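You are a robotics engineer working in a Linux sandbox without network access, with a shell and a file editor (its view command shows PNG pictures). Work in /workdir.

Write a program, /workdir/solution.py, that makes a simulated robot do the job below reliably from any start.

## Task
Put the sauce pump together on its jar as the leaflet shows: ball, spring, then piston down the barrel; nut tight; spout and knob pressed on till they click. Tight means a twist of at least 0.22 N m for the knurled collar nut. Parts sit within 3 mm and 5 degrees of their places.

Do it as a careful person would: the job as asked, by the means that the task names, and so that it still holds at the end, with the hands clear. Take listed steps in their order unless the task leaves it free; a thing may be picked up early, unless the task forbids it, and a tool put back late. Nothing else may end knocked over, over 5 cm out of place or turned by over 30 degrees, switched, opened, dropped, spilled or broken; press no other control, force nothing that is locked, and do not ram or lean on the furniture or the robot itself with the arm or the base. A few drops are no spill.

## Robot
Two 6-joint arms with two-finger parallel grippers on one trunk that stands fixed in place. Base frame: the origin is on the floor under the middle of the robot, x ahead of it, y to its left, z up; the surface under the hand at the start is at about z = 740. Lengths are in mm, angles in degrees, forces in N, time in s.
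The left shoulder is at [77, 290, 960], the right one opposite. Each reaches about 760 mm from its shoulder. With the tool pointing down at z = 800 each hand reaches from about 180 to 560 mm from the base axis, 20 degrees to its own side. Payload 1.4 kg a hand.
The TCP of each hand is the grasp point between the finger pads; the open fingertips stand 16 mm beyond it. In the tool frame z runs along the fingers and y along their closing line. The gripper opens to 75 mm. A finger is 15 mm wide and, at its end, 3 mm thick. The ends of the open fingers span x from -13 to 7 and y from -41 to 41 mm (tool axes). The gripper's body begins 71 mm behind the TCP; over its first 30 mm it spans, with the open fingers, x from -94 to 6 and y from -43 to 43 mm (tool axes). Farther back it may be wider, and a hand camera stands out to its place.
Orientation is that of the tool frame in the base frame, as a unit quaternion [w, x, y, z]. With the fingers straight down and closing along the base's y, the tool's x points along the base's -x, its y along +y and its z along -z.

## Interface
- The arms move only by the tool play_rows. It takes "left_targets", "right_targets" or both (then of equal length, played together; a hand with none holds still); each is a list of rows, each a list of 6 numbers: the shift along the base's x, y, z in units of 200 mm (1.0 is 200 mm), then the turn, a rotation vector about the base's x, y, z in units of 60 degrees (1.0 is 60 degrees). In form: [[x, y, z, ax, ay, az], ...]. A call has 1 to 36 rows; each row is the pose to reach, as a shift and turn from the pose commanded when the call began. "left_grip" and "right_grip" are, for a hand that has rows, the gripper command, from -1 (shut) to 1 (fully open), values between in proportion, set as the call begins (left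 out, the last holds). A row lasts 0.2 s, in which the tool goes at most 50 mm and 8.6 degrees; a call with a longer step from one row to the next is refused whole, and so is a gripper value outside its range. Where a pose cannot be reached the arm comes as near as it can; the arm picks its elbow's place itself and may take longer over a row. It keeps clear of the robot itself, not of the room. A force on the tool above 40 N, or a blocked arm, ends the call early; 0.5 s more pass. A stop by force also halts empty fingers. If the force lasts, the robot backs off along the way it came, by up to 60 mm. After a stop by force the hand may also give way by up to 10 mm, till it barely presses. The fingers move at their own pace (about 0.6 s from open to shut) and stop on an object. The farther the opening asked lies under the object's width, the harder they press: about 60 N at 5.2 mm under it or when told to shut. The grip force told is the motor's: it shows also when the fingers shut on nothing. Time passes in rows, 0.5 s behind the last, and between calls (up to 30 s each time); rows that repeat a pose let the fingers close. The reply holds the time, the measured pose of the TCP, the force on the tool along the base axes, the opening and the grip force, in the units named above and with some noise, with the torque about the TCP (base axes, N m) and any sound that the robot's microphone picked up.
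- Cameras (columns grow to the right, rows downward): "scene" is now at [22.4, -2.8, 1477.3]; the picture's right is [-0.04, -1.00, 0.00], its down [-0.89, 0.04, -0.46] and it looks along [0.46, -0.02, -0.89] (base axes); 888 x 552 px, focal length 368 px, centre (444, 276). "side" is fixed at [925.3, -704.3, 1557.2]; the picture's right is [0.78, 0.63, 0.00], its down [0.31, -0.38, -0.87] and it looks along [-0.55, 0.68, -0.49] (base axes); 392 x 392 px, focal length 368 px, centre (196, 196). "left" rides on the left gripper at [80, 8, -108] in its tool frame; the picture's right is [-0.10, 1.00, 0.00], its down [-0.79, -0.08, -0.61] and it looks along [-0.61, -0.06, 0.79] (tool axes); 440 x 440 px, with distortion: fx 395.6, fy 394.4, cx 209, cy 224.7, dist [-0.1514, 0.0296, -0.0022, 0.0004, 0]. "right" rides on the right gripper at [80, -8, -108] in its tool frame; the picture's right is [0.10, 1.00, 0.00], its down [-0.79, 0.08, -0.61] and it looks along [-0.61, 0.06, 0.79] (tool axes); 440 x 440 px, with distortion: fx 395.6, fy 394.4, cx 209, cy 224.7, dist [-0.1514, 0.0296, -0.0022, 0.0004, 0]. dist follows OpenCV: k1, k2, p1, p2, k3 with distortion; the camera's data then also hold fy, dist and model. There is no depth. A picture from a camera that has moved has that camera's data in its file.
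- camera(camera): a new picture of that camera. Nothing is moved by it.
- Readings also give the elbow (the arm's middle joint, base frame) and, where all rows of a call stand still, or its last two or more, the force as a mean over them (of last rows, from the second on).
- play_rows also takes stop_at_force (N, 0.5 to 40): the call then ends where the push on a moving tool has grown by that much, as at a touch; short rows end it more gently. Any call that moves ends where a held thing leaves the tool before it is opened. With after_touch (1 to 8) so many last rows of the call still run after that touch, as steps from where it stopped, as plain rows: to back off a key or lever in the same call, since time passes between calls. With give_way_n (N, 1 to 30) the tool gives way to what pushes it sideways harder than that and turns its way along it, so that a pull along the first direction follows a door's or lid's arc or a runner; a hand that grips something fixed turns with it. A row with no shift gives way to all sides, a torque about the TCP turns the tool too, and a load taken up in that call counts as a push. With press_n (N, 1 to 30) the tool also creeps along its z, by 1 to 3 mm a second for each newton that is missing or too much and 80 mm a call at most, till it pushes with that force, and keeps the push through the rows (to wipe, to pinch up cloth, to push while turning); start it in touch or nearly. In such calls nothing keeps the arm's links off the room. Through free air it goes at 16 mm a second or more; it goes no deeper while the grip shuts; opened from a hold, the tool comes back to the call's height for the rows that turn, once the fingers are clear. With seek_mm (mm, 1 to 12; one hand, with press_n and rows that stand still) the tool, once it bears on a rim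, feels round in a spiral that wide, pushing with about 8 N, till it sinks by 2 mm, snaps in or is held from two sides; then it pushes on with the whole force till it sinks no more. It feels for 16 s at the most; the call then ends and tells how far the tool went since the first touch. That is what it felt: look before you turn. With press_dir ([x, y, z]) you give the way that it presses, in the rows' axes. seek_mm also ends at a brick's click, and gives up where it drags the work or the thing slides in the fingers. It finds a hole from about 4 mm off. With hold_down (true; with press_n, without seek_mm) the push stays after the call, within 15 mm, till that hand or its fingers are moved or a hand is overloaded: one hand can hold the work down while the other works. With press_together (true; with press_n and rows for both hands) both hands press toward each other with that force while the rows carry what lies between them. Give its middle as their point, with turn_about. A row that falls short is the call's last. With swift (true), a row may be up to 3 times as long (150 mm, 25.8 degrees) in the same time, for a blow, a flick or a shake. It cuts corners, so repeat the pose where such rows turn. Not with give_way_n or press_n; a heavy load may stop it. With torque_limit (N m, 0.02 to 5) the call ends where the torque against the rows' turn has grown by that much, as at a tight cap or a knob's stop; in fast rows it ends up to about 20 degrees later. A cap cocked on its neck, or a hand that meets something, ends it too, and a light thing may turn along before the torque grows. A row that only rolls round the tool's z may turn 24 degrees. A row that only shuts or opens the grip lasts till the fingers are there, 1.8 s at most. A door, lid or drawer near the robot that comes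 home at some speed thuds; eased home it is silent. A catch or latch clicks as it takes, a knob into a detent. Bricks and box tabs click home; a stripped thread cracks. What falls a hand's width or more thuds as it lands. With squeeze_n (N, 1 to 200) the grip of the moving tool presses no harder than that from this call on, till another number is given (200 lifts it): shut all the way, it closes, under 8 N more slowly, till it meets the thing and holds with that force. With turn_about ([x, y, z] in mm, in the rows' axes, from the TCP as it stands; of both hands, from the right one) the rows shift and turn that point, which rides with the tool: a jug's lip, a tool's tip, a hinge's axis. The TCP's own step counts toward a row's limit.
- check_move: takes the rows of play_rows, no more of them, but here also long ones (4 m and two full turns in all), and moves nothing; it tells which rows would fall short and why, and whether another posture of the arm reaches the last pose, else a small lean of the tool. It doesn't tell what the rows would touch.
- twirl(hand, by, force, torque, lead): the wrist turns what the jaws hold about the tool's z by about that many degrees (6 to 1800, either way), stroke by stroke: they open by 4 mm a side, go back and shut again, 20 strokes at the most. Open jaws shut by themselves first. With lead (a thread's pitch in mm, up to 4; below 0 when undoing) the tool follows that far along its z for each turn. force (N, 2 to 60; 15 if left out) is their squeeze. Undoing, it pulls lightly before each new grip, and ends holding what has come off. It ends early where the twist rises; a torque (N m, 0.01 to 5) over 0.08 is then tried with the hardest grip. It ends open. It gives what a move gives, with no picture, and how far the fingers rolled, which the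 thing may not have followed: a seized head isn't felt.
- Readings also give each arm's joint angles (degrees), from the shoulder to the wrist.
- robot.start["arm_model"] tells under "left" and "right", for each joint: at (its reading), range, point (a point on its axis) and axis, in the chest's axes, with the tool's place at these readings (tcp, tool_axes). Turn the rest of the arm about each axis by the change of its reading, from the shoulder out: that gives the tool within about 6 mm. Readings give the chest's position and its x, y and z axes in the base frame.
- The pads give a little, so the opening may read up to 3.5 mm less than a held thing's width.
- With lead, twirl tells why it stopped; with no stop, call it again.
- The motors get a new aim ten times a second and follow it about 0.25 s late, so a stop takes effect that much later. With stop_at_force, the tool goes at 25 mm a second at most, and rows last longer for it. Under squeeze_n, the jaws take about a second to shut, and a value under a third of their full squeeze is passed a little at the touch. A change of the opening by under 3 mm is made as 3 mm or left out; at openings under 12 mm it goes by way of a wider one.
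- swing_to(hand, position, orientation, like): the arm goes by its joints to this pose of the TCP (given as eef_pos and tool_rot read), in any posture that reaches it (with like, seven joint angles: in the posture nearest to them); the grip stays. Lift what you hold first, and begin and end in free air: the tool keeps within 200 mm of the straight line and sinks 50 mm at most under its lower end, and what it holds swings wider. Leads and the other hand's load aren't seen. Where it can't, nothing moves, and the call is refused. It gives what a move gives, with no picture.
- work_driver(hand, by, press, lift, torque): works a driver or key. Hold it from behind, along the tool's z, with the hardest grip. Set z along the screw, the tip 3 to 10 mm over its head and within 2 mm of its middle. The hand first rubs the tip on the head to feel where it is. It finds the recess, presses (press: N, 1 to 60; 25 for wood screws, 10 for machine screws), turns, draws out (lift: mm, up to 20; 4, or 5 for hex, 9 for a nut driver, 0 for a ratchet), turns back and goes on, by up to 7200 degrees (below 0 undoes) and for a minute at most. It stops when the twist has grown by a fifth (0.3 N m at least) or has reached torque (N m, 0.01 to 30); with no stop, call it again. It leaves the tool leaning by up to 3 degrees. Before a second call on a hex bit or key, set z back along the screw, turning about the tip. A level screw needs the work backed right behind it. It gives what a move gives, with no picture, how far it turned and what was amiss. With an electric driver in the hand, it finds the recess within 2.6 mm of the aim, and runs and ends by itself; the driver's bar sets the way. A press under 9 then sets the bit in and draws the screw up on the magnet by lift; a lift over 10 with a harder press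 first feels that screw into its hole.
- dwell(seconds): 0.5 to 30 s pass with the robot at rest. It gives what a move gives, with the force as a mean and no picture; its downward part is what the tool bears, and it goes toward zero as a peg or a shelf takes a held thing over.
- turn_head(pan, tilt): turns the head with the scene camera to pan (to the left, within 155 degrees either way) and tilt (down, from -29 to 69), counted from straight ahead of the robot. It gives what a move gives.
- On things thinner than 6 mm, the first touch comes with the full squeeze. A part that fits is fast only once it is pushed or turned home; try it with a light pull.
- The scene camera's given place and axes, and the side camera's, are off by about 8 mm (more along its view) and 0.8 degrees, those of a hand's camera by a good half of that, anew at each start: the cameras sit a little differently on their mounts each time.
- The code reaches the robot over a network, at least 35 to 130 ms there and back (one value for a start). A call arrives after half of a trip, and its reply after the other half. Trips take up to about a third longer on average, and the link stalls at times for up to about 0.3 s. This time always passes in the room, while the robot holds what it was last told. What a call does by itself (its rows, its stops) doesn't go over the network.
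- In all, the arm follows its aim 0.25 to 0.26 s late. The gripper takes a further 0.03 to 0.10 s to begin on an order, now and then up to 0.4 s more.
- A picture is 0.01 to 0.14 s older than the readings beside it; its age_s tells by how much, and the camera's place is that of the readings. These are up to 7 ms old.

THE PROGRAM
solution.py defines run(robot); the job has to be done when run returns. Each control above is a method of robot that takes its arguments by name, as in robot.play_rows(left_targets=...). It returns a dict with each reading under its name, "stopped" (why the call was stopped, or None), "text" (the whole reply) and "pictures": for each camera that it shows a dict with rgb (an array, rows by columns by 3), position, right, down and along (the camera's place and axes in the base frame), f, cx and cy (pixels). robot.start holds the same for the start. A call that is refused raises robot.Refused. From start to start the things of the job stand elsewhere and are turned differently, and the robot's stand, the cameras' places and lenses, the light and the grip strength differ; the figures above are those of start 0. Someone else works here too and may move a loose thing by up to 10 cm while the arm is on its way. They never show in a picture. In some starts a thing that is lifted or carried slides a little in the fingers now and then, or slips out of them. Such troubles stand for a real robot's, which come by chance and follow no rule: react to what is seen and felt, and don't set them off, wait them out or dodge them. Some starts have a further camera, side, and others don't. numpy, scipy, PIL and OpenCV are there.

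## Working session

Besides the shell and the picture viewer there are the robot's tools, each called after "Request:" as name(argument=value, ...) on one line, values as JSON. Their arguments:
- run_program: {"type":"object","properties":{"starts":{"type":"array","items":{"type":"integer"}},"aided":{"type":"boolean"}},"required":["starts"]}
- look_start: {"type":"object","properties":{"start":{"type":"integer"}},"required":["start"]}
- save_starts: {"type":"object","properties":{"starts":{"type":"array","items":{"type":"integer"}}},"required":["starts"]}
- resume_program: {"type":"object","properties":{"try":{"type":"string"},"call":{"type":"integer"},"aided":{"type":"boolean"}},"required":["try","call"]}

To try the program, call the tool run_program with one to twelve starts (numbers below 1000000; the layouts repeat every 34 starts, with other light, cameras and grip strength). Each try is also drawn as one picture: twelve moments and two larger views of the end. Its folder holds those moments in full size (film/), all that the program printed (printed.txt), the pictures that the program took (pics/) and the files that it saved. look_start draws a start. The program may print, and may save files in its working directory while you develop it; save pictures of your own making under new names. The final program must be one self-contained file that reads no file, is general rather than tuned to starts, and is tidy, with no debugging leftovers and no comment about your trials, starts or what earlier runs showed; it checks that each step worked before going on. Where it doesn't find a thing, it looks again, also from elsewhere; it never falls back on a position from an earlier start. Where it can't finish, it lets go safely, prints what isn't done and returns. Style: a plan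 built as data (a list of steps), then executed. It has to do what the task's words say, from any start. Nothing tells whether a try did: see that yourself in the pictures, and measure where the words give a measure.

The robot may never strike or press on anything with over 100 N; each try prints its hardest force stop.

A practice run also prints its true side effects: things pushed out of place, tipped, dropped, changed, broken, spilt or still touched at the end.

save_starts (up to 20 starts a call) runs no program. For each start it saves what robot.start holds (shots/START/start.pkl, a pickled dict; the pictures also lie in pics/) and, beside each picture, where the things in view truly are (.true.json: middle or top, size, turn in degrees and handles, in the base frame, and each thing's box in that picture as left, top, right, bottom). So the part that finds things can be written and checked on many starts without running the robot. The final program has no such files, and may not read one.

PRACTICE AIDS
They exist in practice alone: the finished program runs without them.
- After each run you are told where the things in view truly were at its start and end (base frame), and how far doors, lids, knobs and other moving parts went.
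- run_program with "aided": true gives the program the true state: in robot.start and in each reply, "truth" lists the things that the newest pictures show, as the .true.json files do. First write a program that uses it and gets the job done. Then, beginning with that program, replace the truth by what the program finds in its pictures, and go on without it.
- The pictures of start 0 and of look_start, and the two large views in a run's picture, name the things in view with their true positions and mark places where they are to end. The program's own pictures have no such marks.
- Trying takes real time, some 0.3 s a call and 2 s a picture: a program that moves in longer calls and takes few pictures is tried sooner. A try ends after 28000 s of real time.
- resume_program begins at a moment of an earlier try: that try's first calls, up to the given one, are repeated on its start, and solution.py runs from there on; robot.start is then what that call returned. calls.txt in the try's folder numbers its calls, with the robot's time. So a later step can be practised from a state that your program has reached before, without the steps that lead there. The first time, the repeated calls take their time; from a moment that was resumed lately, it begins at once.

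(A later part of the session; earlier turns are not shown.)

View /workdir/v/end059.png

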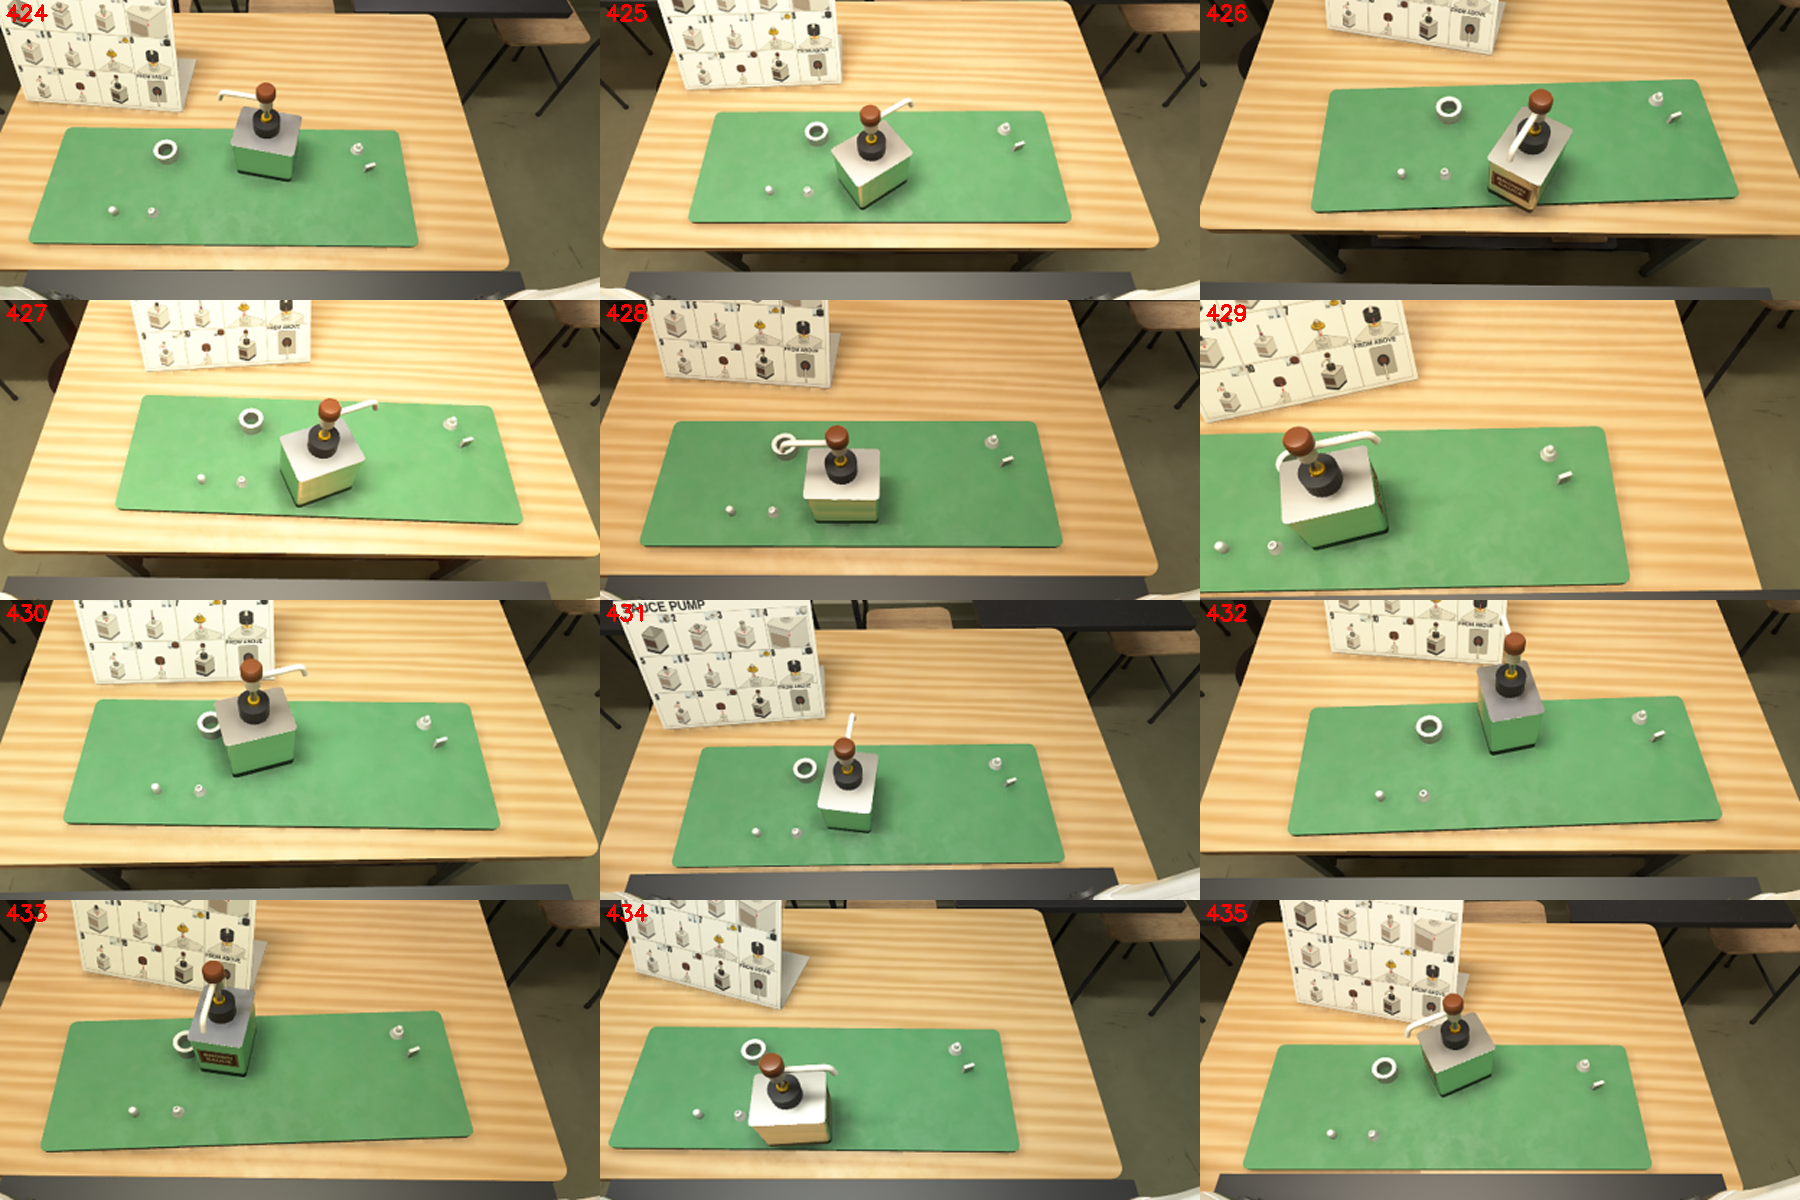

